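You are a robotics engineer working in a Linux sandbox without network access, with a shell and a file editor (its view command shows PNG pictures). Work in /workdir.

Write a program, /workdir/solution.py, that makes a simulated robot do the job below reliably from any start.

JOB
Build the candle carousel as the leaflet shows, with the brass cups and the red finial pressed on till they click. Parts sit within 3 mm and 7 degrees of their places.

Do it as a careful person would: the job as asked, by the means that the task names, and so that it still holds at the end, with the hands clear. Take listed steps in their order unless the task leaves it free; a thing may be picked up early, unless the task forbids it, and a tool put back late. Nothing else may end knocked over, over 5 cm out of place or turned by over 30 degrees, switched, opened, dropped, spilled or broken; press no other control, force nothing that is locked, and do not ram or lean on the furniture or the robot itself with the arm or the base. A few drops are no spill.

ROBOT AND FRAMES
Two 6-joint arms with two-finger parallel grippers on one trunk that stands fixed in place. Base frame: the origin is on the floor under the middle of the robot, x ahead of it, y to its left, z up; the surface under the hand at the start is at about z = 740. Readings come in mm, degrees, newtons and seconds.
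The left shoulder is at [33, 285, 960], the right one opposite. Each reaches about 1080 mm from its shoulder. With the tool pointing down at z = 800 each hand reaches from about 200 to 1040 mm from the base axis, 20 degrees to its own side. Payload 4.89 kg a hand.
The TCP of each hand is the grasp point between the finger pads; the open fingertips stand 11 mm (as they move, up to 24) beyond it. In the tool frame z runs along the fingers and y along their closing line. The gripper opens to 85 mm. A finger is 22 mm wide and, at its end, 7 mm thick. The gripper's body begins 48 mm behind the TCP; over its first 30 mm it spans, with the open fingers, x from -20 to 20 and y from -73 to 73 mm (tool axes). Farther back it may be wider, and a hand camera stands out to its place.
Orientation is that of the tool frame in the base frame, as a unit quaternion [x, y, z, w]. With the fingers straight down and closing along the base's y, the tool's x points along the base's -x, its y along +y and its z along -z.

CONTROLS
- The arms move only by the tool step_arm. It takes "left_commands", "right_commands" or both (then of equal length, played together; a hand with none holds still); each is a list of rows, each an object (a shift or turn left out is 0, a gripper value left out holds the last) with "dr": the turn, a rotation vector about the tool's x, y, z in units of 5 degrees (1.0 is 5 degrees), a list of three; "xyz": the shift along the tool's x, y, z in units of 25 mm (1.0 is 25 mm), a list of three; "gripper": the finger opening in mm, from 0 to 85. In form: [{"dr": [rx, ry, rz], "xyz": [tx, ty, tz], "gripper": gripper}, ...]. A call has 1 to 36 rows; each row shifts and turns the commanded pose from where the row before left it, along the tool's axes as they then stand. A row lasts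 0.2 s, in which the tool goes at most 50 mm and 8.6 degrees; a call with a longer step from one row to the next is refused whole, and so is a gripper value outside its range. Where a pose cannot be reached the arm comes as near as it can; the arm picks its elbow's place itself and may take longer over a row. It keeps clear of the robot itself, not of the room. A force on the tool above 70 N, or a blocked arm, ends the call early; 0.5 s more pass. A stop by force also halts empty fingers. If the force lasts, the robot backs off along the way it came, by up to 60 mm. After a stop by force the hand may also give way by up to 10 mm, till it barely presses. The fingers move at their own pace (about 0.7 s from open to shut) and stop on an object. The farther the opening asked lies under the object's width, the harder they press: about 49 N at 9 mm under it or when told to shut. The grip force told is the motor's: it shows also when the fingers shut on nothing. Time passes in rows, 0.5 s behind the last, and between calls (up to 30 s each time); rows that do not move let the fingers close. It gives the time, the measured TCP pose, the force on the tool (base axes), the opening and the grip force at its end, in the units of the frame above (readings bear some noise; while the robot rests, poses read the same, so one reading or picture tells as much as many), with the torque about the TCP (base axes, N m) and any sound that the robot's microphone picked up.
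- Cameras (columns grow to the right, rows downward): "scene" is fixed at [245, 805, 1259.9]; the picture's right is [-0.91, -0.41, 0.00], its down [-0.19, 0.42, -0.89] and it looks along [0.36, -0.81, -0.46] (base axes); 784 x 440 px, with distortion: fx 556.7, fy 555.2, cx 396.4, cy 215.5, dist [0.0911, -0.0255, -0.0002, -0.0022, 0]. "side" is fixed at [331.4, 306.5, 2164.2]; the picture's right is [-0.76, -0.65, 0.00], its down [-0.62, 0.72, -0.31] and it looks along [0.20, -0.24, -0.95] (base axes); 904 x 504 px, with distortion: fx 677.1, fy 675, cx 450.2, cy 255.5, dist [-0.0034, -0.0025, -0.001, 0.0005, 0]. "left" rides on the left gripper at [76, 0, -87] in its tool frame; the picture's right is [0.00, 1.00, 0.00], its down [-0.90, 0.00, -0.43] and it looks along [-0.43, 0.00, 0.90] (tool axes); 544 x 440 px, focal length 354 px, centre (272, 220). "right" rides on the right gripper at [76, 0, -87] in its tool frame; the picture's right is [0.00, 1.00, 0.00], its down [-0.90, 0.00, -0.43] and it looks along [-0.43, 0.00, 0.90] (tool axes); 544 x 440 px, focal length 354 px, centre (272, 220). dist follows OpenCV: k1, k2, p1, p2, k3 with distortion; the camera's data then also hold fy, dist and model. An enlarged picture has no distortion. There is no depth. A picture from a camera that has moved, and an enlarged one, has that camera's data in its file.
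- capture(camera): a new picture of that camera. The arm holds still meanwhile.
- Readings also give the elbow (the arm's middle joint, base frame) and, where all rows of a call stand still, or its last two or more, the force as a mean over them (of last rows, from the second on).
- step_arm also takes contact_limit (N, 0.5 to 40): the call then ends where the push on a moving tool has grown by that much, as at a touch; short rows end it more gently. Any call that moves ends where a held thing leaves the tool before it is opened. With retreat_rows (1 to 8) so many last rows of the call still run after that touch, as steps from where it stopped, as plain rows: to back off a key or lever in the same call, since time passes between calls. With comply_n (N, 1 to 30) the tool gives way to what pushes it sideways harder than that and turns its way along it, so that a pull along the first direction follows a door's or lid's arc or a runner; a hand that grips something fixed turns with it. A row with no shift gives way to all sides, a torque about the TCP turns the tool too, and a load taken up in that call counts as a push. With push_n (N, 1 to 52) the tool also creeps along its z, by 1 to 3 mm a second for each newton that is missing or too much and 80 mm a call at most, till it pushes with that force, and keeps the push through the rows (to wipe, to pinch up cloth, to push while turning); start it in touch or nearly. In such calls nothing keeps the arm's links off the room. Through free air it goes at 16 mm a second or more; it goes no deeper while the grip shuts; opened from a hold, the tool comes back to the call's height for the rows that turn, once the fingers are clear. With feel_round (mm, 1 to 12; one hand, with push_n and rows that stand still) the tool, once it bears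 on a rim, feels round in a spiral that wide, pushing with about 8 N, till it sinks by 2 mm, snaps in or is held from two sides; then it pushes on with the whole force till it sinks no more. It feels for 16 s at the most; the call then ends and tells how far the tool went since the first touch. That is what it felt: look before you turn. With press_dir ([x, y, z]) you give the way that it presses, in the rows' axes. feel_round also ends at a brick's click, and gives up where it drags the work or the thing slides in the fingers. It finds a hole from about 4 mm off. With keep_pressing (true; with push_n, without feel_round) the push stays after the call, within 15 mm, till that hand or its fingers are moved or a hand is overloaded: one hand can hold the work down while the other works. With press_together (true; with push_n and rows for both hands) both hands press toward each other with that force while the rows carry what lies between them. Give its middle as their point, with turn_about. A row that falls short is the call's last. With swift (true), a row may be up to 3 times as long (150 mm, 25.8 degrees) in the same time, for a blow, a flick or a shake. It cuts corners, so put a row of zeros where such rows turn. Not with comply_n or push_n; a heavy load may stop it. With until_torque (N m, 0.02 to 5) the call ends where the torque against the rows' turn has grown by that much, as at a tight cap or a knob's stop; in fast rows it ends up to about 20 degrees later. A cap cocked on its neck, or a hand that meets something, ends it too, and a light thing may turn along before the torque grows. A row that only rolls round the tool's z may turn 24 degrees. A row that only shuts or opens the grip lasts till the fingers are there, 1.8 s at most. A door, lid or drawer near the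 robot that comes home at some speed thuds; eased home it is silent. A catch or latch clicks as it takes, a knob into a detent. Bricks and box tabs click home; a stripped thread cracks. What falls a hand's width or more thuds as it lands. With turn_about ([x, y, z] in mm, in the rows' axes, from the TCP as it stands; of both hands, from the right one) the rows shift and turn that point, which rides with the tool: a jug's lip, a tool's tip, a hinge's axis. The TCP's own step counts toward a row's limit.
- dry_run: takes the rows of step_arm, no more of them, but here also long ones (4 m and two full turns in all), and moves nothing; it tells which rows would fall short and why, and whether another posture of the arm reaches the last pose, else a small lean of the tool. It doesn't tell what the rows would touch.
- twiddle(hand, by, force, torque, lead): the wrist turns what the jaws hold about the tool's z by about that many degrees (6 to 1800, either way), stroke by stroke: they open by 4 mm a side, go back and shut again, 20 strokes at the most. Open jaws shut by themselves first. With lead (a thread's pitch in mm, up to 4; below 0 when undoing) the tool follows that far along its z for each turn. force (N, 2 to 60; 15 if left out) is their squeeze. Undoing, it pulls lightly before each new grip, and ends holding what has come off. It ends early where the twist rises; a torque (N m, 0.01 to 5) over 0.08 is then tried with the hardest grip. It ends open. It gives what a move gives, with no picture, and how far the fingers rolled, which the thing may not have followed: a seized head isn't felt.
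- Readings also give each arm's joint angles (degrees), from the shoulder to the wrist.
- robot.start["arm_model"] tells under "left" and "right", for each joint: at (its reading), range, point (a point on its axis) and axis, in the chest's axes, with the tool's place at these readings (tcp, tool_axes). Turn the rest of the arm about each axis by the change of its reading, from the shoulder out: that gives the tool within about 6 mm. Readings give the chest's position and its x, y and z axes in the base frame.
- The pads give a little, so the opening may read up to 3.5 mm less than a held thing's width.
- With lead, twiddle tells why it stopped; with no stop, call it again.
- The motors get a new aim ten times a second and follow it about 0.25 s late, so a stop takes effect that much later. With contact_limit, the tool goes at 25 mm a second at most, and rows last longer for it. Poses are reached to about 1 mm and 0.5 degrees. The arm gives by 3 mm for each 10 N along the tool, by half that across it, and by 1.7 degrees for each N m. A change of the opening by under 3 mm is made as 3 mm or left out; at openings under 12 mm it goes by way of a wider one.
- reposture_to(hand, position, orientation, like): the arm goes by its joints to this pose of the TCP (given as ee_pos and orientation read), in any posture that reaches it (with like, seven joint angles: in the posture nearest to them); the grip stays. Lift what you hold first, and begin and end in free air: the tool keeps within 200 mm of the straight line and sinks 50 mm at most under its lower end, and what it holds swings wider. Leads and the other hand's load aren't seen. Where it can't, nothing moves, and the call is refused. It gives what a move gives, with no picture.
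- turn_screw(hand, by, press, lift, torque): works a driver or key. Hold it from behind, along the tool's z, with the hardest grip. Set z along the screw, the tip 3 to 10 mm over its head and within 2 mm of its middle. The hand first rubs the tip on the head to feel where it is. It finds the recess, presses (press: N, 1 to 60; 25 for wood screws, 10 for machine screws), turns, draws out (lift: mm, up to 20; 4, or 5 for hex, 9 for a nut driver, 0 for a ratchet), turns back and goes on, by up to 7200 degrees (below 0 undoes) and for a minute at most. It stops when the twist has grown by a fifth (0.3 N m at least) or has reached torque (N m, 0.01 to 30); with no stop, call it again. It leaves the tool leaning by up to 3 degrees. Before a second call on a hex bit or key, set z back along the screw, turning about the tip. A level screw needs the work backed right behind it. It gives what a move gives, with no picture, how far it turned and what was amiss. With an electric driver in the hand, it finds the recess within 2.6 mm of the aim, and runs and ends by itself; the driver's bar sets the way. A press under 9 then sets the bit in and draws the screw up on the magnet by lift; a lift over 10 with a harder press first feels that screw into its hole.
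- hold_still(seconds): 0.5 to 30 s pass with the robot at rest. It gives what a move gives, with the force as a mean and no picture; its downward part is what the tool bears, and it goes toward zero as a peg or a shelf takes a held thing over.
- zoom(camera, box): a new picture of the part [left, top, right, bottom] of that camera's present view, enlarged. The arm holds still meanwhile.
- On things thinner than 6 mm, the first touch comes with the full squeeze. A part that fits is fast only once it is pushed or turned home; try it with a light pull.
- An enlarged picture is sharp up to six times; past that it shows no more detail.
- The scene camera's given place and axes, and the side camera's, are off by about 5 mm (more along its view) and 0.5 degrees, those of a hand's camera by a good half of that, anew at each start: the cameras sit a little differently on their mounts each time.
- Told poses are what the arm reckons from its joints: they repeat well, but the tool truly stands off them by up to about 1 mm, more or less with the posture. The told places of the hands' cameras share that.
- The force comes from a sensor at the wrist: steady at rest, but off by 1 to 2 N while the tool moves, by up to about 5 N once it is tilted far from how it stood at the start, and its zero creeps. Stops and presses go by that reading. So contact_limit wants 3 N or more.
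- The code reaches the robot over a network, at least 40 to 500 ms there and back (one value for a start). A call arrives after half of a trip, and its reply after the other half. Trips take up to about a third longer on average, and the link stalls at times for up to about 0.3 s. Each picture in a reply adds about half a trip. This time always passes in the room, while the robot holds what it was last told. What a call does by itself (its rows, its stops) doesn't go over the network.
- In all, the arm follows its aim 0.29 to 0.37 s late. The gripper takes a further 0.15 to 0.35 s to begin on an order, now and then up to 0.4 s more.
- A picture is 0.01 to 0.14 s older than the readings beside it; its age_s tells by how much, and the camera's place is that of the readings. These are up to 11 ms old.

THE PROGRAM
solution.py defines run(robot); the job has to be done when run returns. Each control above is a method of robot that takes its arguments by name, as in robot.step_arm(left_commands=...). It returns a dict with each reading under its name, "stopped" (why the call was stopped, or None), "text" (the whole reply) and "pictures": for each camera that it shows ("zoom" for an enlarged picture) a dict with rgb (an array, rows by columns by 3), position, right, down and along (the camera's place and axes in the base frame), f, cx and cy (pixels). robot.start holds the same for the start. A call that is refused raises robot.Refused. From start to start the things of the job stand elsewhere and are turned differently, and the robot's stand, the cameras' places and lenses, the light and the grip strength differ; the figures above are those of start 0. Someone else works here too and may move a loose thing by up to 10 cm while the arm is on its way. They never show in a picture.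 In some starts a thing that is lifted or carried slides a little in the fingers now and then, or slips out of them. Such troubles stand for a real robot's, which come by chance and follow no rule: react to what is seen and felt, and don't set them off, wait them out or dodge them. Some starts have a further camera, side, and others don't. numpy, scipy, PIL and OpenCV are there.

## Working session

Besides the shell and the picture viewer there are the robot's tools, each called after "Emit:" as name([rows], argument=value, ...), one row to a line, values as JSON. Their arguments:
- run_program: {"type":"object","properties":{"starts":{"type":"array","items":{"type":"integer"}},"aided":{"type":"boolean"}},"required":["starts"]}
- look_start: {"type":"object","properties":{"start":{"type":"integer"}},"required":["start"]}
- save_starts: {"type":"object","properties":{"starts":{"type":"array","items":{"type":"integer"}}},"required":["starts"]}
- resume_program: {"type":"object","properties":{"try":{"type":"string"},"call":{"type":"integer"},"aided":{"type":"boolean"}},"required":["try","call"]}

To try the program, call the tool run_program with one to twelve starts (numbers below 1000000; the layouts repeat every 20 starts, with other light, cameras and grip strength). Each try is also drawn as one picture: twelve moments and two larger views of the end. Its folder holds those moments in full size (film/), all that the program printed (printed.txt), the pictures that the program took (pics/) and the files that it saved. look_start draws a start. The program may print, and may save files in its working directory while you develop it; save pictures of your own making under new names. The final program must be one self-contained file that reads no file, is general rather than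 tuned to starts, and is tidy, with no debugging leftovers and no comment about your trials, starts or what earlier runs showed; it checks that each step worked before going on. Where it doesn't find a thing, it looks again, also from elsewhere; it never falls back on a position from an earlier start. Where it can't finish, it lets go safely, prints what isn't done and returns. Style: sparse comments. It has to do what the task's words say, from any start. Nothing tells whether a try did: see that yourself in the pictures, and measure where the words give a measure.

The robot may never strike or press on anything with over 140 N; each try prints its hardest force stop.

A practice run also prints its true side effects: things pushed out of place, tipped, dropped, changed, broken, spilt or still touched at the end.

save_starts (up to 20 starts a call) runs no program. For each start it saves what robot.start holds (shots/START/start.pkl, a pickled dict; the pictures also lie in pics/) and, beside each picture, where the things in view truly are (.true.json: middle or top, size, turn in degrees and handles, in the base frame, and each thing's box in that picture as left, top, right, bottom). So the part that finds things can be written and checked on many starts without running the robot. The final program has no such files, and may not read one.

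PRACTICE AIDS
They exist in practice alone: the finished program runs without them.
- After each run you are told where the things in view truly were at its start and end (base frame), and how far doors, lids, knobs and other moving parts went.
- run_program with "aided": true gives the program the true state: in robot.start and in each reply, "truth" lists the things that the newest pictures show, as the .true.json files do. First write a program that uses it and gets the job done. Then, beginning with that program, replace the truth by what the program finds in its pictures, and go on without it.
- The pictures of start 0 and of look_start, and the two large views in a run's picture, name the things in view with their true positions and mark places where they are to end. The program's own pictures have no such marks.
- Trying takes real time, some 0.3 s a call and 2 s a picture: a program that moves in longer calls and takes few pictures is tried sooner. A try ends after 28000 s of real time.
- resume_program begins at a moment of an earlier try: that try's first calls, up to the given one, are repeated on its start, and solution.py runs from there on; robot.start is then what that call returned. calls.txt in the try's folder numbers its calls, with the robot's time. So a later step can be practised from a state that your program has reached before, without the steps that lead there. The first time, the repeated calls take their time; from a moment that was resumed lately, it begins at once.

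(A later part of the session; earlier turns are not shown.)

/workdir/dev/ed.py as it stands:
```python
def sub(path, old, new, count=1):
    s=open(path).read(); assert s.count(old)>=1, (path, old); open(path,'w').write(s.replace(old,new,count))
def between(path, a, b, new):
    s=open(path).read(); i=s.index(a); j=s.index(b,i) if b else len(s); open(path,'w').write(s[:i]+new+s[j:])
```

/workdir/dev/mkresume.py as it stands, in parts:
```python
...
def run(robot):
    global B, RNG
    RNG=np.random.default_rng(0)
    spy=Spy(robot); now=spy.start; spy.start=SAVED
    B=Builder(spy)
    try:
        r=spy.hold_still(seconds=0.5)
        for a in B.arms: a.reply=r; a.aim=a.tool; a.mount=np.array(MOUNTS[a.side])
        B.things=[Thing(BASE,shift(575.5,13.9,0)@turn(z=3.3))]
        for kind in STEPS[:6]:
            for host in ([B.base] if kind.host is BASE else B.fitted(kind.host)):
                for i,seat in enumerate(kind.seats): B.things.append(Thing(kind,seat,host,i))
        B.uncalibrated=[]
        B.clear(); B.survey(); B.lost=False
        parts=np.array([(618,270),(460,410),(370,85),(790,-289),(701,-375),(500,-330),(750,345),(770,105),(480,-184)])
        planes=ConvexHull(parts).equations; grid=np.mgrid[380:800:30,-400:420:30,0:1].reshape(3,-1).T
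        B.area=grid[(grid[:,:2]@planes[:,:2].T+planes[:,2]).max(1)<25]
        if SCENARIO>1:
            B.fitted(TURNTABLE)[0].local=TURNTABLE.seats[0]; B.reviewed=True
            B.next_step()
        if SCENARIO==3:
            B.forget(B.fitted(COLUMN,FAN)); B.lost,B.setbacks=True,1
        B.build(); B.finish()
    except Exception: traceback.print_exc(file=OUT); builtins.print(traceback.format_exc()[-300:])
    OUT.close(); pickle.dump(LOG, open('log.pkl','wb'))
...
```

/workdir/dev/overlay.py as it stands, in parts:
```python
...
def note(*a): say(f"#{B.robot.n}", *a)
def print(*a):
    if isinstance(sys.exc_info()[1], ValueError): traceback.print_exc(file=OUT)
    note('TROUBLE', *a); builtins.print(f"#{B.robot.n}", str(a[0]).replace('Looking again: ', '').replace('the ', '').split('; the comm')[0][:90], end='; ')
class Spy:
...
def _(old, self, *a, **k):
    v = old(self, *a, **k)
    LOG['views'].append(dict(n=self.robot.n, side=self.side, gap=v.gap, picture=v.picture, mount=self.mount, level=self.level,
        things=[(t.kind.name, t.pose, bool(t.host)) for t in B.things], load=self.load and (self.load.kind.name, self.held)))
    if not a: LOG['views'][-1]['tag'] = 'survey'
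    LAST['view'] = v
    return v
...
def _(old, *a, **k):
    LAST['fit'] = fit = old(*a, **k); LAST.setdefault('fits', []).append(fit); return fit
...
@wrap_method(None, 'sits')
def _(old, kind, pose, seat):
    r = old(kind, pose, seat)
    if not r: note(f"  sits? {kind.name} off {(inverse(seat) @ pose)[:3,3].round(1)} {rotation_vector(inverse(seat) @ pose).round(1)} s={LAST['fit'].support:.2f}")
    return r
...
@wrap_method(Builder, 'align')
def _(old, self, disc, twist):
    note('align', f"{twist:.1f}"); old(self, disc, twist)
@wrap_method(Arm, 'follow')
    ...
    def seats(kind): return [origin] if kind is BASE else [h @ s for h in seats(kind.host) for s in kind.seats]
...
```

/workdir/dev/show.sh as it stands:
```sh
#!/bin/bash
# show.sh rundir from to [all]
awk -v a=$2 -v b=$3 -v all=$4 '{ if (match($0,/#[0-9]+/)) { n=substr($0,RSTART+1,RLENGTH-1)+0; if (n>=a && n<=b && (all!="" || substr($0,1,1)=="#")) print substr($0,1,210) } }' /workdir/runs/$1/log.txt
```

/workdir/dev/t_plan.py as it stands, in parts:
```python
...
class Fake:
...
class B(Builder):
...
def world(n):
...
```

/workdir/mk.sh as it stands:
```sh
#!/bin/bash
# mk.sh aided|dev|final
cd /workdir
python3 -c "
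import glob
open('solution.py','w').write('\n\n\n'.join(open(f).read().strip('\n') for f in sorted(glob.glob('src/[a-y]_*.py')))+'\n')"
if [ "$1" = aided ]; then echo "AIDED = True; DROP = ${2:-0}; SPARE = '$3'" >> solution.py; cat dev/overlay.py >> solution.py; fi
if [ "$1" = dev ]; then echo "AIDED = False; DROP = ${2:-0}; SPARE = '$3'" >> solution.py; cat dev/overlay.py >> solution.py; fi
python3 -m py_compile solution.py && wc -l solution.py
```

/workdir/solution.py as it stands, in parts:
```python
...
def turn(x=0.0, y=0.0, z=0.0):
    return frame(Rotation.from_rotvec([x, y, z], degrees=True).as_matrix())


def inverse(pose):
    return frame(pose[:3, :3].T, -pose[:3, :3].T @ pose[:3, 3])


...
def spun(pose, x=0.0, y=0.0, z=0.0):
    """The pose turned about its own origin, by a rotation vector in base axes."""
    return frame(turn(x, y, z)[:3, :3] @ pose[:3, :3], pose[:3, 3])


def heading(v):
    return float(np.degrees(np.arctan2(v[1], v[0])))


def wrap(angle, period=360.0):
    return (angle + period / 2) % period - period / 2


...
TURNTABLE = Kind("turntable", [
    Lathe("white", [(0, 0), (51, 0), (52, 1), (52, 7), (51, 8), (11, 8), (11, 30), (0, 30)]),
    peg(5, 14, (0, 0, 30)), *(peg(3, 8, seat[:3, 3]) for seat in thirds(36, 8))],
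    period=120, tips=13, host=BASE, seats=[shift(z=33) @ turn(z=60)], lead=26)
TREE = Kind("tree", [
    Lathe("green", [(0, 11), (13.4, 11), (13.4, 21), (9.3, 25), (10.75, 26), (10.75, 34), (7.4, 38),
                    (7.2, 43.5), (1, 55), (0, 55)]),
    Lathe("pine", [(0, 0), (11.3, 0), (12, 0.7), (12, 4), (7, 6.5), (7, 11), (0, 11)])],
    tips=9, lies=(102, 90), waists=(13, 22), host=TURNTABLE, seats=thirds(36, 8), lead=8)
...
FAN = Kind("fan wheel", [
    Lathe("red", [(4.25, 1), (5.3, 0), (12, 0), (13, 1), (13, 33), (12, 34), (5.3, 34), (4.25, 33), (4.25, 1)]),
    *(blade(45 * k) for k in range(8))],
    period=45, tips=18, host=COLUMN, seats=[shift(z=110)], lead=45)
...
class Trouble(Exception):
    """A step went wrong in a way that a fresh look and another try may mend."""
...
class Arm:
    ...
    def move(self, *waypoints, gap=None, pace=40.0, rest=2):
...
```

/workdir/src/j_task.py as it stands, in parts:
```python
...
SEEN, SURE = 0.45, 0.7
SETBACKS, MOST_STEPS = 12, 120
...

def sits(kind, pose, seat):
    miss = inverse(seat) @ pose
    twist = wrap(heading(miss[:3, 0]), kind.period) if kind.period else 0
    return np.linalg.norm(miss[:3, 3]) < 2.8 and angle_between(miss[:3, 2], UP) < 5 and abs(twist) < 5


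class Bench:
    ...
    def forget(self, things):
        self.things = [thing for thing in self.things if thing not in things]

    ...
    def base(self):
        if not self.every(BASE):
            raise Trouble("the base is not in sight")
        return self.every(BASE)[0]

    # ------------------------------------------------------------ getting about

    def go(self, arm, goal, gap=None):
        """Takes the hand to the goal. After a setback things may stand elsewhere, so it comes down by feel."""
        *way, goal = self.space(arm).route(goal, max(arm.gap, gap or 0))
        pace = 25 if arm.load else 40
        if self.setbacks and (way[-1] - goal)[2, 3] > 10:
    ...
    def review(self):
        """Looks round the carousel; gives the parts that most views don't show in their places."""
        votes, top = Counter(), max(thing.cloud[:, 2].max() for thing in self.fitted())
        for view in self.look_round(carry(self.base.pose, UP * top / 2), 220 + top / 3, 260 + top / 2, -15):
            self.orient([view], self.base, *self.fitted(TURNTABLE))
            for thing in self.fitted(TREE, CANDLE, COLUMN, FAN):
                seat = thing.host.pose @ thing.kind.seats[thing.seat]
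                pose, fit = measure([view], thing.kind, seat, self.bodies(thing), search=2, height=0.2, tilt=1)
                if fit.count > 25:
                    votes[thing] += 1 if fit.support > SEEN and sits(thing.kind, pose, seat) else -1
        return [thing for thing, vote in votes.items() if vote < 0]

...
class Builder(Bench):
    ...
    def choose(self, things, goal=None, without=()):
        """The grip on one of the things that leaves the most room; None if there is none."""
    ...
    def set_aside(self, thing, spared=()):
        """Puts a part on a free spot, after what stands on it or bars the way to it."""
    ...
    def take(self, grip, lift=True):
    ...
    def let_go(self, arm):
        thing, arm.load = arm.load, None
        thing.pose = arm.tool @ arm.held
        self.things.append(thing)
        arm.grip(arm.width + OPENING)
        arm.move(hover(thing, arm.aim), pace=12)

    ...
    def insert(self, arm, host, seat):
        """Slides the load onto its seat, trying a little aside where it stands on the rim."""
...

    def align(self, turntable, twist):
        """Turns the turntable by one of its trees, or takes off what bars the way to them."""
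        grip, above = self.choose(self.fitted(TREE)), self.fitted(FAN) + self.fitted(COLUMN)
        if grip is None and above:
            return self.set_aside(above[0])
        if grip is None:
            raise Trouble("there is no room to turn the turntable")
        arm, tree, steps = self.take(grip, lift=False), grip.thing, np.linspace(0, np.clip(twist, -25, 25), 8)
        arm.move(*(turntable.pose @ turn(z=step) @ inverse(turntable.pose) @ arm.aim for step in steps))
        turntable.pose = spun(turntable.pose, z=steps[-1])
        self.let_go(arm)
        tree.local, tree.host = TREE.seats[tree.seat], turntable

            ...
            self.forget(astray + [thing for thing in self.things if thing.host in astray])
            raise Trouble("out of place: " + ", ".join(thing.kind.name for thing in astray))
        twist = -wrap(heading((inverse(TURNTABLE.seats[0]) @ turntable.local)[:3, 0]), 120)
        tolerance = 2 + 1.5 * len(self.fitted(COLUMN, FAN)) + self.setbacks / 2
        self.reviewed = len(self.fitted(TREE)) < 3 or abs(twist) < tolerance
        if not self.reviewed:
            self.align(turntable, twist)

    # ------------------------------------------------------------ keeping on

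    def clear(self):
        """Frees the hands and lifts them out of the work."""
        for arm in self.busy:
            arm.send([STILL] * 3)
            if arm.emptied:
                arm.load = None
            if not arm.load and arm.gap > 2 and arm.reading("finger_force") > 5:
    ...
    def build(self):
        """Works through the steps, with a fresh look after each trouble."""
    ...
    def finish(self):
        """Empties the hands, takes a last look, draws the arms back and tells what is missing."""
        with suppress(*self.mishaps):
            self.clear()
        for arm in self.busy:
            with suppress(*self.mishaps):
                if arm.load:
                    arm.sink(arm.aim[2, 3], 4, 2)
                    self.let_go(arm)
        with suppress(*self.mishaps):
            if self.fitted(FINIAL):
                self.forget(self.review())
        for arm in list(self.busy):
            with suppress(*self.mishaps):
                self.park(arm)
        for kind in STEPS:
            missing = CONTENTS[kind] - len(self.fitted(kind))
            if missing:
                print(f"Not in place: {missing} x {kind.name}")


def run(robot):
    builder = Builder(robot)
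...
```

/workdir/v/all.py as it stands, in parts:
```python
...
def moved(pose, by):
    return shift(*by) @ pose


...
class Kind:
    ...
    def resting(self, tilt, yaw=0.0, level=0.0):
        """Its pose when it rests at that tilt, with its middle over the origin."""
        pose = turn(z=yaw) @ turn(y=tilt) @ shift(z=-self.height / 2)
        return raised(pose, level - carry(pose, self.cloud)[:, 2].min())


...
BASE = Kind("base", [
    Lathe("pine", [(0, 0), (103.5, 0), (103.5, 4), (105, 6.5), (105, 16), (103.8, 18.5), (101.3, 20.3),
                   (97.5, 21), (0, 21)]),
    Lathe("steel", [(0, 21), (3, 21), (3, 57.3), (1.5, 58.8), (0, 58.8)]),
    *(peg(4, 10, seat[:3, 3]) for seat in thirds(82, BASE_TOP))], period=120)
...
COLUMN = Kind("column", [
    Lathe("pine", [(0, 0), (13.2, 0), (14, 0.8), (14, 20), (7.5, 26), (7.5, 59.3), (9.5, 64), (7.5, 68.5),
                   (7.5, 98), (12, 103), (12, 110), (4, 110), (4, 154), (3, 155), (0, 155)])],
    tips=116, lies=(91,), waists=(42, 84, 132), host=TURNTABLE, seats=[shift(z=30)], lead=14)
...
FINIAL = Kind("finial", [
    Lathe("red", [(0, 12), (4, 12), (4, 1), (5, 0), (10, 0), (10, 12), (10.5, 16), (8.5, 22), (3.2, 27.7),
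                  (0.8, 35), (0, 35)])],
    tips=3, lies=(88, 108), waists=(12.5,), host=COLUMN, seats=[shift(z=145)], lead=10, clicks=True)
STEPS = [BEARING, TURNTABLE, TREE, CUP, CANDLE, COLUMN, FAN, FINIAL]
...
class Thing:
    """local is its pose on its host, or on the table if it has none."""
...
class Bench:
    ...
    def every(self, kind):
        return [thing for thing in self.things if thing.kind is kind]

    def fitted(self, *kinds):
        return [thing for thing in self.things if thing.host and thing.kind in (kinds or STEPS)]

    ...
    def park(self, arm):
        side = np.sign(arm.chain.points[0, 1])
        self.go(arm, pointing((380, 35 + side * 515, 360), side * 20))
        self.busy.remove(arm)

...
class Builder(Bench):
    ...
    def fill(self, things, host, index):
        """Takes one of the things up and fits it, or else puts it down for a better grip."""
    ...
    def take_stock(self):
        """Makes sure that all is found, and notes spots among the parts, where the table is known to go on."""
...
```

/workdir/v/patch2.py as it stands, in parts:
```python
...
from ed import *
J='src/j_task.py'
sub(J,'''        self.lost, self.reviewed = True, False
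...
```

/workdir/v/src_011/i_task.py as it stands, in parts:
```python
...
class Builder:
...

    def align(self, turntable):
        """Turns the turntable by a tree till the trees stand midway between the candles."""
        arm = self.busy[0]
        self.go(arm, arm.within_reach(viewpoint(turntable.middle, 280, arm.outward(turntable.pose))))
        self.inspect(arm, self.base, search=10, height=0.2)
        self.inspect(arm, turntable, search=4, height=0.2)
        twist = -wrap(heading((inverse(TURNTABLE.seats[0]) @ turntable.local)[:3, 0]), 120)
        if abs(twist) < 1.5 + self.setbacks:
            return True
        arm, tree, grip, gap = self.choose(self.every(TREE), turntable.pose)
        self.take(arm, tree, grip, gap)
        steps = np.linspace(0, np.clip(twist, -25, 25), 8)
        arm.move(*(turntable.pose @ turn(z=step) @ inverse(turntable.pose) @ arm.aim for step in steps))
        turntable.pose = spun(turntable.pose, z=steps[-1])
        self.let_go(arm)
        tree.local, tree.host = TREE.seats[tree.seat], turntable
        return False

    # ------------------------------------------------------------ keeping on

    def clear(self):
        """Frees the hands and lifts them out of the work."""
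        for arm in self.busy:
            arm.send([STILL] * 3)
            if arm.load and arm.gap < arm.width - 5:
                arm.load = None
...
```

```bash
cd /workdir; python3 v/patch2.py; ./mk.sh final; awk 'length>120 {print FILENAME": "FNR}' src/*.py; (timeout 500 python3 dev/t_lean.py 022_start40 022_start44 022_start49 022_start51 > v/lean.txt 2>&1 &) ; cat > dev/t_fin.py <<'E'
# finial lying at every heading, everything else built
exec(open('/workdir/dev/t_plan.py').read().split("def fall")[0])
n=int(sys.argv[1])
for head in eval(sys.argv[2]):
    b=B(Fake(n)); b.log=[]; b.things=world(n); b.recognise=lambda:0; b.surveys=9; b.take_stock()
    b.things=[t for t in b.things if not t.kind.host or t.kind is FINIAL]
    for kind in STEPS[:7]:
        for host in ([b.base] if kind.host is BASE else b.fitted(kind.host)):
            for i,s in enumerate(kind.seats): b.things.append(Thing(kind,s,host,i))
    for a in b.arms: b.park(a)
    f=b.every(FINIAL)[0]; f.pose=moved(FINIAL.resting(88,head),f.middle*[1,1,0]); t0=time.time()
    try:
        for i in range(6):
            if not f.host: b.fill([f],b.fitted(COLUMN)[0],0)
    except Trouble as e: b.log.append(str(e))
    print(n,head,bool(f.host),b.log,round(time.time()-t0),flush=True)
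E
timeout 500 python3 dev/t_fin.py 6 "[-20,-12,-8,-4,0,5,10,15,20,30]"; cat v/lean.txt
```

```text
1834 solution.py
6 -20 True ['finiL58', 'finiL0'] 8
6 -12 True ['finiL58', 'finiL0'] 9
6 -8 True ['finiL55', 'finiL58', 'finiL0'] 14
6 -4 True ['finiL55', 'finiL58', 'finiL0'] 11
6 0 True ['finiL55', 'finiL58', 'finiL0'] 14
6 5 True ['finiL55', 'finiL58', 'finiL0'] 14
6 10 True ['finiL55', 'finiL58', 'finiL0'] 14
6 15 True ['finiL55', 'finiL58', 'finiL0'] 14
6 20 True ['finiL58', 'finiL0'] 9
6 30 True ['finiL58', 'finiL0'] 9
022_start40 258 {}
022_start40 387 {}
022_start40 445 {}
022_start40 475 {}
```

```bash
cd /workdir; sleep 200; cat v/lean.txt
```

```text
022_start40 258 {}
022_start40 387 {}
022_start40 445 {}
022_start40 475 {}
022_start40 509 {'candle5': ['1.5/0/68 0.8/1/56 n26']}
022_start44 327 {}
022_start44 344 {}
022_start44 414 {}
022_start44 464 {}
022_start49 324 {}
022_start49 378 {}
022_start49 441 {}
022_start51 229 {}
022_start51 368 {}
```

```bash
cd /workdir; python3 - <<'E'
import sys; sys.path.insert(0,'dev')
from ed import *
J='src/j_task.py'
sub(J,"def sits(kind, pose, seat):","def sits(kind, pose, seat, within=2.8):")
sub(J,"miss[:3, 3]) < 2.8 and","miss[:3, 3]) < within and")
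sub(J,'''                if fit.count > 25:
                    votes[thing] += 1 if fit.support > SEEN and sits(thing.kind, pose, seat) else -1
''','''                within = 2.0 if thing.kind is TREE else 2.8  # a tree can jam aslant on its peg
                if fit.count > 25:
                    votes[thing] += 1 if fit.support > SEEN and sits(thing.kind, pose, seat, within) else -1
''')
sub('dev/overlay.py','''def _(old, kind, pose, seat):
    r = old(kind, pose, seat)''','''def _(old, kind, pose, seat, *a):
    r = old(kind, pose, seat, *a)''')
sub('dev/mkresume.py',"        B.build(); B.finish()","        globals().update(SETBACKS=6, MOST_STEPS=22)\n        B.build(); B.finish()")
E
python3 dev/mkresume.py 2; python3 -m py_compile solution.py
```

```text
2012 solution.py
```

Emit:
resume_program(try="024_start3146", call=424)

```text
start 3146: the program ran to its end; ended at 2135 s after 241 calls; force stops 0; side effects: none; picture: runs/027_start3146/film.png
truly, at the start (base frame, mm): carousel base middle [576.0, 15.0, 769.0], turned -87.0 degrees; steel bearing middle [618.0, 248.0, 746.0], turned 87.0 degrees; white turntable middle [500.0, 365.0, 762.0], turned 163.0 degrees; wooden fir tree middle [607.0, 200.0, 767.0], turned 115.0 degrees; wooden fir tree middle [419.0, 186.0, 767.0], turned 19.0 degrees; wooden fir tree middle [394.0, 85.0, 767.0], turned 10.0 degrees; turned column middle [703.0, 247.0, 817.0], turned 105.0 degrees; fan wheel middle [701.0, -289.0, 757.0], turned -83.0 degrees; small red candle middle [496.0, -184.0, 781.0], turned 105.0 degrees; small red candle middle [507.0, -227.0, 781.0], turned 105.0 degrees; small red candle middle [519.0, -271.0, 781.0], turned 105.0 degrees; red finial middle [734.0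, 338.0, 751.0], turned 172.0 degrees; brass candle cup middle [635.0, 323.0, 755.0], turned 40.0 degrees; brass candle cup middle [680.0, 186.0, 755.0], turned 71.0 degrees; brass candle cup middle [751.0, 105.0, 755.0], turned 175.0 degrees; candle block middle [507.0, -227.0, 751.0], turned 105.0 degrees
truly, at the end (base frame, mm): carousel base middle [576.0, 14.0, 769.0], turned -87.0 degrees; white turntable middle [576.0, 14.0, 795.0], turned 151.0 degrees; wooden fir tree middle [595.0, -17.0, 808.0], turned 84.0 degrees; wooden fir tree middle [594.0, 46.0, 808.0], turned 84.0 degrees; wooden fir tree middle [541.0, 13.0, 808.0], turned 14.0 degrees; turned column middle [576.0, 14.0, 880.0], turned 85.0 degrees; fan wheel middle [576.0, 14.0, 930.0], turned -29.0 degrees; small red candle middle [539.0, -58.0, 811.0], turned 108.0 degrees; small red candle middle [531.0, 83.0, 811.0], turned -177.0 degrees; small red candle middle [658.0, 19.0, 811.0], turned 166.0 degrees; red finial middle [576.0, 14.0, 965.0], turned -33.0 degrees; brass candle cup middle [658.0, 19.0, 776.0], turned 12.0 degrees; brass candle cup middle [539.0, -59.0, 776.0], turned 44.0 degrees; brass candle cup middle [531.0, 83.0, 776.0], turned 105.0 degrees; clock head middle [520.0, 495.0, 783.0], turned -90.0 degrees; slotted block middle [520.0, 495.0, 748.0], turned 90.0 degrees
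#47 out of place: fan wheel;
```

```bash
cd /workdir; dev/show.sh 027_start3146 18 250 | grep -v 'inspect\|find ' | cut -c1-190; grep '^  #' runs/027_start3146/log.txt | awk '{for(i=1;i<=NF;i++) if($i=="F"){gsub(/[\[\],]/,"",$(i+1));gsub(/[\[\],]/,"",$(i+2));gsub(/[\[\],]/,"",$(i+3)); f=sqrt($(i+1)^2+$(i+2)^2+$(i+3)^2); if(f>4) print $1,$3,$(i+1),$(i+2),$(i+3)}}' | tr '\n' ';'
```

```text
#18 orient turntable -8.2 s=0.76
#18 take fan wheel right tilt=0 pitch=0 lean=0 twist=15 width=26 gap=42
#32 hold fan wheel x=[ 0.1  0.1  0.2  0.  -0.2] s=0.80/2 held=[ 0.3 -0.3 41.2] 0 
#34 hold fan wheel x=[ 0.   0.1 -0.1 -0.   0. ] s=0.79/2 held=[ 0.4 -0.2 41.1] 0 
#38 press 8 off [0.4 0.2 0.7] -> [0.7 0.5 0.6] 
#47 orient turntable -7.8 s=0.86
#47 review ['fan wheel'] twist -8.0 90 88 85 86 82 85 0 76 92 46 62 33 96 89 79 80 39 84 79 0 88 89 67 32 91 89 75 76 81 60 87 88 0 89 83 29
#47 TROUBLE Looking again: out of place: fan wheel
#71 study fan wheel [575.  14. 190.] 0 -> True [576.  14. 190.] 0 s=[0.83, 0.86, 0.86] 
#71 take fan wheel left tilt=0 pitch=0 lean=0 twist=22 width=26 gap=42
#88 hold fan wheel x=[-0.1 -0.   0.1 -0.1  0.1] s=0.79/2 held=[ 0.2 -0.2 40.7] 0 
#92 hold fan wheel x=[ 0.   0.  -0.   0.   0.1] s=0.79/2 held=[ 0.2 -0.2 40.7] 0 
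#97 press 8 off [-0.1 -0.7  1.2] -> [-0.5 -0.6  1.3] 
#106 review [] twist -7.8 90 87 69 82 85 83 83 89 86 0 94 82 95 88 76 82 79 81 78 85 89 89 84 81 86 83 78 80 72 76 81 81 91 85 86 83
#106 align 7.8
#106 set_aside fan wheel [575.  15. 190.] 0
#106 take fan wheel left tilt=0 pitch=0 lean=0 twist=14 width=26 gap=42
#115 set_down
#118 hold fan wheel x=[ 0.  -0.1 -0.3  0.2  0.2] s=0.85/2 held=[-0.  -0.5 40.7] 0 
#128 review [] twist -7.6 91 87 71 83 85 83 87 83 88 82 92 95 87 72 81 82 82 79 92 90 90 88 91 86 78 83 79 83 80 88 90 86 90
#128 align 7.6
#128 take tree right tilt=0 pitch=30 lean=30 twist=16 width=27 gap=43
#146 orient turntable -1.6 s=0.86
#146 review [] twist -1.6 90 90 82 86 84 80 86 94 90 84 86 93 90 77 83 78 82 84 87 87 86 82 90 90 77 85 87 84 88 0 86 87 82
#146 take fan wheel left tilt=0 pitch=0 lean=0 twist=3 width=26 gap=42
#161 hold fan wheel x=[ 0.  -0.2 -0.1  0.1  0.2] s=0.79/2 held=[-0.4 -0.5 40.8] 0 
#163 hold fan wheel x=[ 0.   0.  -0.   0.1  0. ] s=0.78/2 held=[-0.3 -0.5 40.7] 0 
#167 press 8 off [-0.2 -0.1  1.3] -> [-0.1 -0.   1.2] 
#176 review [] twist -1.4 91 85 74 81 78 86 84 90 0 91 76 84 94 89 75 82 81 85 87 89 82 89 81 82 92 87 82 81 72 81 88 98 86 85 79 82
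#176 take finial left tilt=88 pitch=55 lean=33 twist=11 width=20 gap=36
#185 set_down
#187 hold finial SLID x=[-0.5  0.1  0.6 -1.   0. ] s=0.95/2 held=[10.1 -0.3 30. ] 54 
#191 take finial left tilt=88 pitch=58 lean=30 twist=154 width=20 gap=36
#201 set_down
#204 hold finial x=[-0.5  0.3  0.5 -0.3  0. ] s=0.85/2 held=[-11.   -0.4  28.6] 58 
#207 take finial left tilt=0 pitch=0 lean=0 twist=5 width=20 gap=36
#221 hold finial x=[-0.1 -0.1  0.8 -0.   0. ] s=0.90/2 held=[-0.2 -0.5 28.2] 0 
#223 hold finial x=[-0.7  0.   0.9  0.4  0. ] s=0.91/2 held=[-0.3 -0.5 28.3] 0 
#227 press 8 off [ 0.9 -0.   1. ] -> [-0.1 -0.2  1.1] 
#230 press 55.0 off [-0.1 -0.2  1.1] -> [ 0.4 -0.5 -0.4] snapped
#240 review [] twist -1.7 90 87 74 82 81 84 86 82 0 91 82 82 96 87 76 82 80 80 82 91 87 91 83 83 91 86 81 82 81 81 83 92 86 84 76 85
#36 r -0.58 0.05 5.62;#37 r -0.52 0.03 9.96;#93 l -0.2 0.0 4.2;#95 l -0.17 0.42 6.31;#96 l -0.19 0.06 8.48;#165 l 0.04 0.81 6.62;#166 l -0.02 0.92 8.79;#225 l 0.07 0.42 6.3;#226 l 0.28 0.2 8.72;#228 l 0.55 0.28 7.95;#229 l 0.25 0.14 13.92;
```

View /workdir/runs/027_start3146/film.png

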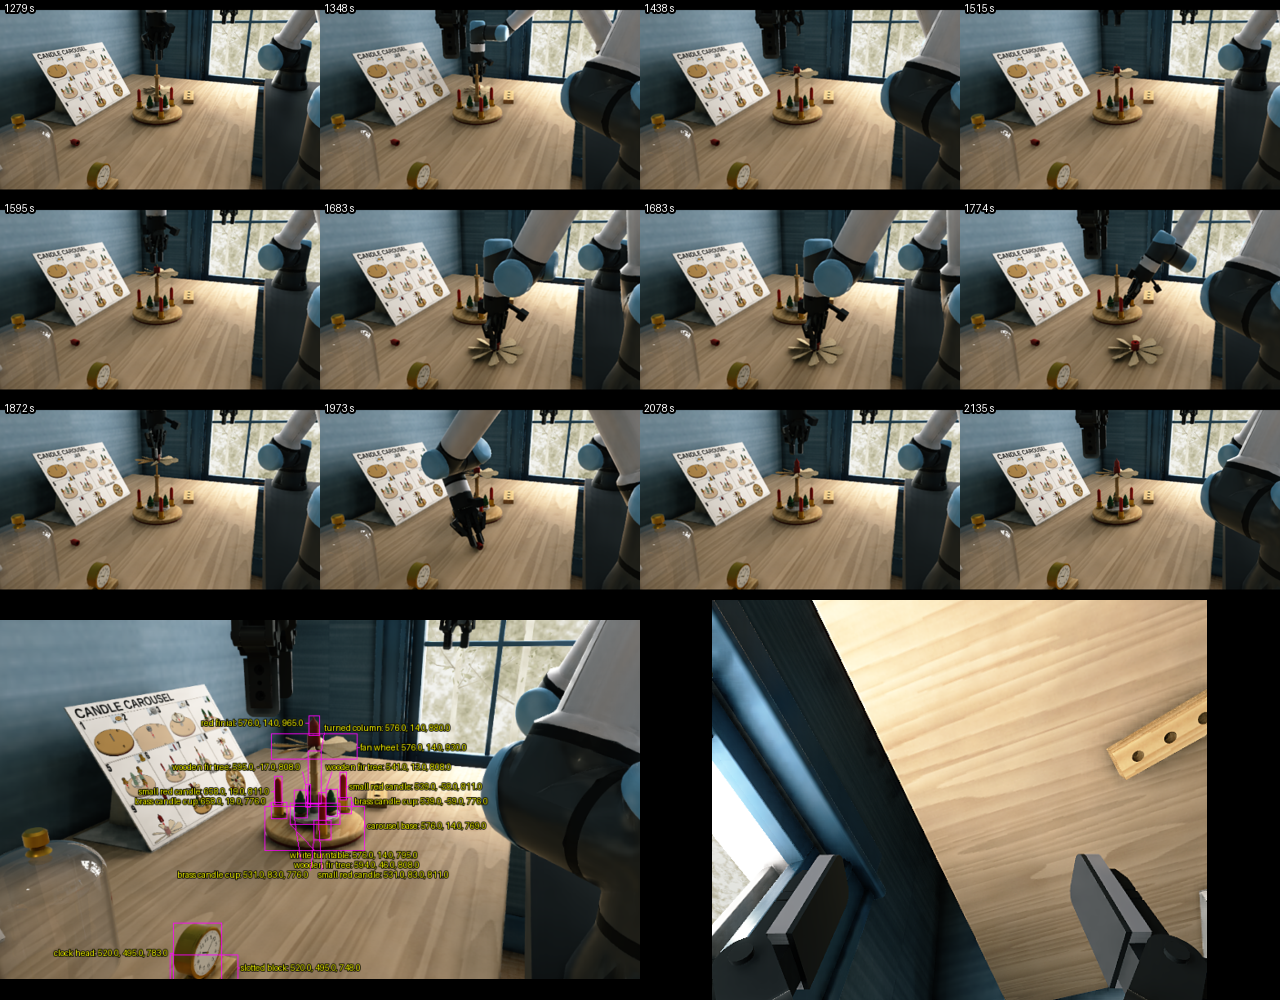

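```bash
cd /workdir; python3 - <<'E'
import sys; sys.path.insert(0,'dev')
from ed import *
J='src/j_task.py'
sub(J,'''        return self.every(BASE)[0]
''','''        return self.every(BASE)[0]

    @property
    def twist(self):
        """How far the turntable stands turned from its place in the leaflet."""
        return sum(wrap(heading((inverse(TURNTABLE.seats[0]) @ disc.local)[:3, 0]), 120)
                   for disc in self.fitted(TURNTABLE))
''')
between(J,"    def align(self","    # ------------------------------------------------------------ keeping on",'''    def align(self, turntable):
        """Turns the turntable back by one of its trees, or takes off what bars the way to them."""
        grip, above = self.choose(self.fitted(TREE)), self.fitted(FAN) + self.fitted(COLUMN)
        if grip is None and above:
            return self.set_aside(above[0])
        if grip is None:
            raise Trouble("there is no room to turn the turntable")
        arm, tree = self.take(grip, lift=False), grip.thing
        steps = np.linspace(0, -np.clip(self.twist, -25, 25), 8)
        arm.move(*(turntable.pose @ turn(z=step) @ inverse(turntable.pose) @ arm.aim for step in steps))
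        turntable.pose = spun(turntable.pose, z=steps[-1])
        self.let_go(arm)
        tree.local, tree.host = TREE.seats[tree.seat], turntable

    def put_right(self):
        """Reviews the work. Whatever is out of place counts as loose again."""
        if astray := self.review():
            self.forget(astray + [thing for thing in self.things if thing.host in astray])
            raise Trouble("out of place: " + ", ".join(thing.kind.name for thing in astray))
        tolerance = 2 + 1.5 * len(self.fitted(COLUMN, FAN)) + self.setbacks / 2
        self.reviewed = len(self.fitted(TREE)) < 3 or abs(self.twist) < tolerance
        if not self.reviewed:
            self.align(*self.fitted(TURNTABLE))

''')
sub(J,'''                print(f"Not in place: {missing} x {kind.name}")
''','''                print(f"Not in place: {missing} x {kind.name}")
        if abs(self.twist) > 7:
            print(f"Not in place: the turntable is turned by {self.twist:.0f} degrees")
''')
sub('dev/overlay.py','''def _(old, self, disc, twist):
    note('align', f"{twist:.1f}"); old(self, disc, twist)''','''def _(old, self, disc):
    note('align', f"{self.twist:.1f}"); old(self, disc)''')
E
python3 dev/mkresume.py 3; python3 -m py_compile solution.py; awk 'length>120 {print FILENAME": "FNR}' src/*.py
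```

```text
2019 solution.py
```

Emit:
resume_program(try="024_start3146", call=424)

```text
start 3146: the program ran to its end; ended at 2221 s after 260 calls; force stops 0; side effects: none; picture: runs/028_start3146/film.png
truly, at the start (base frame, mm): carousel base middle [576.0, 15.0, 769.0], turned -87.0 degrees; steel bearing middle [618.0, 248.0, 746.0], turned 87.0 degrees; white turntable middle [500.0, 365.0, 762.0], turned 163.0 degrees; wooden fir tree middle [607.0, 200.0, 767.0], turned 115.0 degrees; wooden fir tree middle [419.0, 186.0, 767.0], turned 19.0 degrees; wooden fir tree middle [394.0, 85.0, 767.0], turned 10.0 degrees; turned column middle [703.0, 247.0, 817.0], turned 105.0 degrees; fan wheel middle [701.0, -289.0, 757.0], turned -83.0 degrees; small red candle middle [496.0, -184.0, 781.0], turned 105.0 degrees; small red candle middle [507.0, -227.0, 781.0], turned 105.0 degrees; small red candle middle [519.0, -271.0, 781.0], turned 105.0 degrees; red finial middle [734.0, 338.0, 751.0], turned 172.0 degrees; brass candle cup middle [635.0, 323.0, 755.0], turned 40.0 degrees; brass candle cup middle [680.0, 186.0, 755.0], turned 71.0 degrees; brass candle cup middle [751.0, 105.0, 755.0], turned 175.0 degrees; candle block middle [507.0, -227.0, 751.0], turned 105.0 degrees
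truly, at the end (base frame, mm): carousel base middle [576.0, 14.0, 769.0], turned -87.0 degrees; white turntable middle [577.0, 14.0, 795.0], turned 152.0 degrees; wooden fir tree middle [596.0, -16.0, 808.0], turned 85.0 degrees; wooden fir tree middle [594.0, 46.0, 808.0], turned 84.0 degrees; wooden fir tree middle [541.0, 13.0, 808.0], turned 15.0 degrees; turned column middle [577.0, 14.0, 880.0], turned 81.0 degrees; fan wheel middle [577.0, 14.0, 930.0], turned -28.0 degrees; small red candle middle [539.0, -58.0, 811.0], turned 108.0 degrees; small red candle middle [531.0, 83.0, 811.0], turned -177.0 degrees; small red candle middle [658.0, 19.0, 811.0], turned 166.0 degrees; red finial middle [577.0, 14.0, 965.0], turned -15.0 degrees; brass candle cup middle [658.0, 19.0, 776.0], turned 12.0 degrees; brass candle cup middle [539.0, -59.0, 776.0], turned 44.0 degrees; brass candle cup middle [531.0, 83.0, 776.0], turned 105.0 degrees; clock head middle [520.0, 495.0, 783.0], turned -90.0 degrees; slotted block middle [520.0, 495.0, 748.0], turned 90.0 degrees
```

```bash
cd /workdir; dev/show.sh 028_start3146 40 260 | grep -v 'inspect\|hold\|find [lbcg][eala][asonl]' | cut -c1-150; grep '^  #' runs/028_start3146/log.txt | awk '{for(i=1;i<=NF;i++) if($i=="F"){gsub(/[\[\],]/,"",$(i+1));gsub(/[\[\],]/,"",$(i+2));gsub(/[\[\],]/,"",$(i+3)); f=sqrt($(i+1)^2+$(i+2)^2+$(i+3)^2); if(f>m) m=f}} END{print "max force",m}'; ./mk.sh final; md5sum solution.py; grep -c "overlay\|pickle" solution.py; mkdir -p v/final2; cp -r solution.py src v/final2/
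```

```text
#59 orient turntable -8.1 s=0.54
#59 find fan wheel 1/1 [0.82 [575  14 173] 0] next [0.13 [724 333   0] 0]
#59 find finial 1/1 [0.87 [715 340  10] 88] next
#59 find column 0/1 next [0.47 [529 454  14] 93]
#59 find fan wheel 2/4 [0.82 [575  14 173] 0] [0.35 [588  -7 210] 0] next [0.32 [566  29 150] 0]
#67 study fan wheel [575.  14. 190.] 0 -> True [575.  14. 190.] 0 s=[0.82, 0.85, 0.86] 
#67 take fan wheel left tilt=0 pitch=0 lean=0 twist=22 width=26 gap=42
#80 set_down
#88 find column 4/4 [0.46 [511 473   0] 0] [0.48 [575  13  62] 0] [0.47 [529 454  14] 93] [0.65 [ 538 -294   14] 91] next [0.45 [506 524   0] 0]
#94 study column [511. 473.  78.] 0 -> False [522. 486.  77.] 31 s=[0.15, 0.21, 0.44] 
#104 study column [ 510. -222.   12.] 91 -> False [ 509. -222.   10.] 93 s=[0.43, 0.55, 0.43] 
#111 study column [575.  13. 140.] 0 -> True [576.  14. 141.] 0 s=[0.88, 0.82, 0.82] 
#111 take column left tilt=0 pitch=0 lean=0 twist=1 width=8 gap=24
#138 press 8 off [ 0.9 -0.2  1.1] -> [ 0.2 -0.5  1.1] 
#147 review [] twist -7.7 89 86 77 84 81 84 86 90 80 93 93 94 89 75 82 83 78 80 82 89 89 86 90 87 77 82 77 81 80 81 85 85 90
#147 align -7.7
#147 take tree right tilt=0 pitch=30 lean=30 twist=16 width=27 gap=43
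#165 review [] twist -1.5 89 89 83 86 86 83 87 94 88 86 87 94 90 77 84 79 82 87 86 89 84 84 90 89 76 84 87 84 88 72 89 86 79
#165 take fan wheel left tilt=0 pitch=0 lean=0 twist=12 width=26 gap=42
#186 press 8 off [ 0.6 -0.2  1. ] -> [ 0.3 -0.2  0.9] 
#195 review [] twist -1.2 89 85 75 82 81 86 93 83 0 90 79 81 94 87 78 84 81 77 90 88 81 89 82 83 91 86 81 81 72 81 93 93 85 87 81 82
#195 take finial left tilt=88 pitch=55 lean=33 twist=11 width=20 gap=36
#204 set_down
#210 take finial left tilt=88 pitch=58 lean=30 twist=154 width=20 gap=36
#220 set_down
#226 take finial left tilt=0 pitch=0 lean=0 twist=5 width=20 gap=36
#246 press 8 off [0.5 0.1 0.6] -> [-0.2 -0.4  0.5] 
#249 press 55.0 off [-0.2 -0.4  0.5] -> [ 0.4 -0.  -1.1] snapped
#259 review [] twist -1.0 89 87 76 82 84 81 87 82 0 91 76 84 95 88 76 82 80 75 73 87 84 91 83 83 91 86 81 81 78 82 81 83 86 82 80 85
max force 14.0657
1842 solution.py
b6d07892dd32a05607919bf8cce04618  solution.py
0
```

Emit:
run_program(starts=[5008,6029,7050,8071])

```text
start 5008: the program ran to its end; ended at 1374 s after 495 calls; force stops 0; side effects: none; picture: runs/029_start5008/film.png
truly, at the start (base frame, mm): carousel base middle [598.0, -81.0, 769.0], turned -91.0 degrees; steel bearing middle [364.0, -132.0, 746.0], turned 111.0 degrees; white turntable middle [558.0, 238.0, 762.0], turned -37.0 degrees; wooden fir tree middle [612.0, 104.0, 767.0], turned -83.0 degrees; wooden fir tree middle [399.0, 43.0, 767.0], turned -95.0 degrees; wooden fir tree middle [705.0, 202.0, 767.0], turned 60.0 degrees; turned column middle [702.0, 77.0, 817.0], turned 92.0 degrees; fan wheel middle [641.0, -353.0, 757.0], turned 88.0 degrees; small red candle middle [490.0, -273.0, 781.0], turned 75.0 degrees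; small red candle middle [478.0, -316.0, 781.0], turned 75.0 degrees; small red candle middle [466.0, -359.0, 781.0], turned 75.0 degrees; red finial middle [771.0, 167.0, 751.0], turned -144.0 degrees; brass candle cup middle [753.0, -28.0, 755.0], turned 167.0 degrees; brass candle cup middle [399.0, -72.0, 755.0], turned 5.0 degrees; brass candle cup middle [663.0, 130.0, 755.0], turned 84.0 degrees; candle block middle [478.0, -316.0, 751.0], turned 75.0 degrees
truly, at the end (base frame, mm): carousel base middle [525.0, -38.0, 769.0], turned -94.0 degrees; steel bearing middle [525.0, -38.0, 767.0], turned 123.0 degrees; white turntable middle [525.0, -39.0, 795.0], turned -92.0 degrees; wooden fir tree middle [489.0, -37.0, 808.0], turned -101.0 degrees; wooden fir tree middle [543.0, -8.0, 808.0], turned -25.0 degrees; wooden fir tree middle [542.0, -70.0, 808.0], turned 28.0 degrees; turned column middle [525.0, -39.0, 880.0], turned 76.0 degrees; fan wheel middle [525.0, -39.0, 930.0], turned 148.0 degrees; small red candle middle [480.0, -107.0, 811.0], turned 102.0 degrees; small red candle middle [489.0, 35.0, 811.0], turned 71.0 degrees; small red candle middle [607.0, -44.0, 811.0], turned 56.0 degrees; red finial middle [525.0, -39.0, 965.0], turned -30.0 degrees; brass candle cup middle [489.0, 35.0, 776.0], turned -122.0 degrees; brass candle cup middle [607.0, -44.0, 776.0], turned 2.0 degrees; brass candle cup middle [480.0, -107.0, 776.0], turned -100.0 degrees; clock head middle [520.0, 395.0, 783.0], turned -90.0 degrees
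Looking again: the views of the base don't agree

start 6029: the program ran to its end; ended at 1268 s after 478 calls; force stops 0; side effects: none; picture: runs/029_start6029/film.png
truly, at the start (base frame, mm): carousel base middle [541.0, 119.0, 769.0], turned -97.0 degrees; steel bearing middle [731.0, 171.0, 746.0], turned -48.0 degrees; white turntable middle [780.0, 456.0, 762.0], turned -117.0 degrees; wooden fir tree middle [890.0, 169.0, 767.0], turned 55.0 degrees; wooden fir tree middle [674.0, 336.0, 767.0], turned -147.0 degrees; wooden fir tree middle [751.0, 250.0, 767.0], turned -112.0 degrees; turned column middle [894.0, 333.0, 817.0], turned 97.0 degrees; fan wheel middle [806.0, -160.0, 757.0], turned -46.0 degrees; small red candle middle [587.0, -61.0, 781.0], turned 101.0 degrees; small red candle middle [596.0, -105.0, 781.0], turned 101.0 degrees; small red candle middle [605.0, -149.0, 781.0], turned 101.0 degrees; red finial middle [846.0, 239.0, 751.0], turned 3.0 degrees; brass candle cup middle [907.0, 395.0, 755.0], turned -94.0 degrees; brass candle cup middle [784.0, 165.0, 755.0], turned 102.0 degrees; brass candle cup middle [858.0, 67.0, 755.0], turned -144.0 degrees; clock head middle [670.0, 595.0, 783.0], turned -90.0 degrees
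truly, at the end (base frame, mm): carousel base middle [542.0, 119.0, 769.0], turned -97.0 degrees; steel bearing middle [542.0, 120.0, 767.0], turned -55.0 degrees; white turntable middle [541.0, 119.0, 795.0], turned -96.0 degrees; wooden fir tree middle [556.0, 86.0, 808.0], turned 19.0 degrees; wooden fir tree middle [562.0, 148.0, 808.0], turned -123.0 degrees; wooden fir tree middle [506.0, 123.0, 808.0], turned -118.0 degrees; turned column middle [541.0, 119.0, 880.0], turned 76.0 degrees; fan wheel middle [541.0, 119.0, 930.0], turned -36.0 degrees; small red candle middle [492.0, 54.0, 811.0], turned 109.0 degrees; small red candle middle [509.0, 195.0, 811.0], turned 80.0 degrees; small red candle middle [623.0, 110.0, 811.0], turned 65.0 degrees; red finial middle [541.0, 119.0, 965.0], turned 88.0 degrees; brass candle cup middle [492.0, 54.0, 776.0], turned -102.0 degrees; brass candle cup middle [623.0, 110.0, 776.0], turned 94.0 degrees; brass candle cup middle [509.0, 195.0, 776.0], turned -165.0 degrees; clock head middle [670.0, 595.0, 783.0], turned -90.0 degrees

start 7050: the program ran to its end; ended at 1597 s after 569 calls; force stops 0; side effects: none; picture: runs/029_start7050/film.png
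truly, at the start (base frame, mm): carousel base middle [695.0, 70.0, 769.0], turned -90.0 degrees; steel bearing middle [498.0, 120.0, 746.0], turned 116.0 degrees; white turntable middle [662.0, 326.0, 762.0], turned -97.0 degrees; wooden fir tree middle [893.0, 388.0, 767.0], turned 173.0 degrees; wooden fir tree middle [450.0, 210.0, 767.0], turned 166.0 degrees; wooden fir tree middle [845.0, 266.0, 767.0], turned -98.0 degrees; turned column middle [850.0, 128.0, 817.0], turned 75.0 degrees; fan wheel middle [717.0, -268.0, 757.0], turned -169.0 degrees; small red candle middle [517.0, 14.0, 781.0], turned 98.0 degrees; small red candle middle [523.0, -31.0, 781.0], turned 98.0 degrees; small red candle middle [530.0, -75.0, 781.0], turned 98.0 degrees; red finial middle [879.0, 330.0, 751.0], turned -104.0 degrees; brass candle cup middle [549.0, 210.0, 755.0], turned -169.0 degrees; brass candle cup middle [721.0, 230.0, 755.0], turned -85.0 degrees; brass candle cup middle [853.0, 187.0, 755.0], turned -63.0 degrees; clock head middle [620.0, 545.0, 783.0], turned -90.0 degrees
truly, at the end (base frame, mm): carousel base middle [730.0, 9.0, 769.0], turned -90.0 degrees; steel bearing middle [731.0, 9.0, 767.0], turned 115.0 degrees; white turntable middle [731.0, 9.0, 795.0], turned -89.0 degrees; wooden fir tree middle [749.0, -22.0, 808.0], turned 129.0 degrees; wooden fir tree middle [748.0, 41.0, 808.0], turned -148.0 degrees; wooden fir tree middle [695.0, 8.0, 808.0], turned -125.0 degrees; turned column middle [730.0, 10.0, 880.0], turned 61.0 degrees; fan wheel middle [731.0, 9.0, 930.0], turned -119.0 degrees; small red candle middle [813.0, 10.0, 811.0], turned 127.0 degrees; small red candle middle [690.0, -63.0, 811.0], turned 83.0 degrees;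 small red candle middle [688.0, 79.0, 811.0], turned 69.0 degrees; red finial middle [730.0, 10.0, 965.0], turned -24.0 degrees; brass candle cup middle [812.0, 9.0, 776.0], turned 177.0 degrees; brass candle cup middle [689.0, 79.0, 776.0], turned -111.0 degrees; brass candle cup middle [690.0, -63.0, 776.0], turned 13.0 degrees; clock head middle [620.0, 545.0, 783.0], turned -90.0 degrees
Looking again: the views of the base don't agree
Looking again: the finial is not where it was

start 8071: the program ran to its end; ended at 1367 s after 448 calls; force stops 0; side effects: none; picture: runs/029_start8071/film.png
truly, at the start (base frame, mm): carousel base middle [578.0, 209.0, 769.0], turned -96.0 degrees; steel bearing middle [789.0, 131.0, 746.0], turned 113.0 degrees; white turntable middle [580.0, 427.0, 762.0], turned 106.0 degrees; wooden fir tree middle [729.0, 298.0, 767.0], turned -154.0 degrees; wooden fir tree middle [776.0, 383.0, 767.0], turned 2.0 degrees; wooden fir tree middle [850.0, 374.0, 767.0], turned 91.0 degrees; turned column middle [864.0, 291.0, 817.0], turned 72.0 degrees; fan wheel middle [739.0, -132.0, 757.0], turned -70.0 degrees; small red candle middle [581.0, 23.0, 781.0], turned 85.0 degrees; small red candle middle [577.0, -21.0, 781.0], turned 85.0 degrees; small red candle middle [572.0, -66.0, 781.0], turned 85.0 degrees; red finial middle [677.0, 28.0, 751.0], turned -55.0 degrees; brass candle cup middle [839.0, 215.0, 755.0], turned 123.0 degrees; brass candle cup middle [845.0, 127.0, 755.0], turned -64.0 degrees; brass candle cup middle [808.0, 65.0, 755.0], turned 168.0 degrees; candle block middle [577.0, -21.0, 751.0], turned 85.0 degrees
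truly, at the end (base frame, mm): carousel base middle [577.0, 209.0, 769.0], turned -96.0 degrees; steel bearing middle [577.0, 209.0, 767.0], turned 122.0 degrees; white turntable middle [577.0, 209.0, 795.0], turned 24.0 degrees; wooden fir tree middle [598.0, 238.0, 808.0], turned -128.0 degrees; wooden fir tree middle [541.0, 213.0, 808.0], turned -20.0 degrees; wooden fir tree middle [591.0, 176.0, 808.0], turned 83.0 degrees; turned column middle [576.0, 209.0, 880.0], turned 66.0 degrees; fan wheel middle [576.0, 209.0, 930.0], turned -36.0 degrees; small red candle middle [528.0, 143.0, 811.0], turned 93.0 degrees; small red candle middle [544.0, 285.0, 811.0], turned 79.0 degrees; small red candle middle [659.0, 201.0, 811.0], turned 79.0 degrees; red finial middle [576.0, 209.0, 965.0], turned -26.0 degrees; brass candle cup middle [529.0, 143.0, 776.0], turned 117.0 degrees; brass candle cup middle [544.0, 284.0, 776.0], turned -102.0 degrees; brass candle cup middle [658.0, 200.0, 776.0], turned 176.0 degrees; clock head middle [620.0, 595.0, 783.0], turned -90.0 degrees
```

```bash
cd /workdir; md5sum solution.py; wc -l solution.py; ls runs | tail -12
```

```text
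b6d07892dd32a05607919bf8cce04618  solution.py
1842 solution.py
023_start263
024_start1304
024_start2725
024_start3146
024_start4567
026_start3146
027_start3146
028_start3146
029_start5008
029_start6029
029_start7050
029_start8071
```

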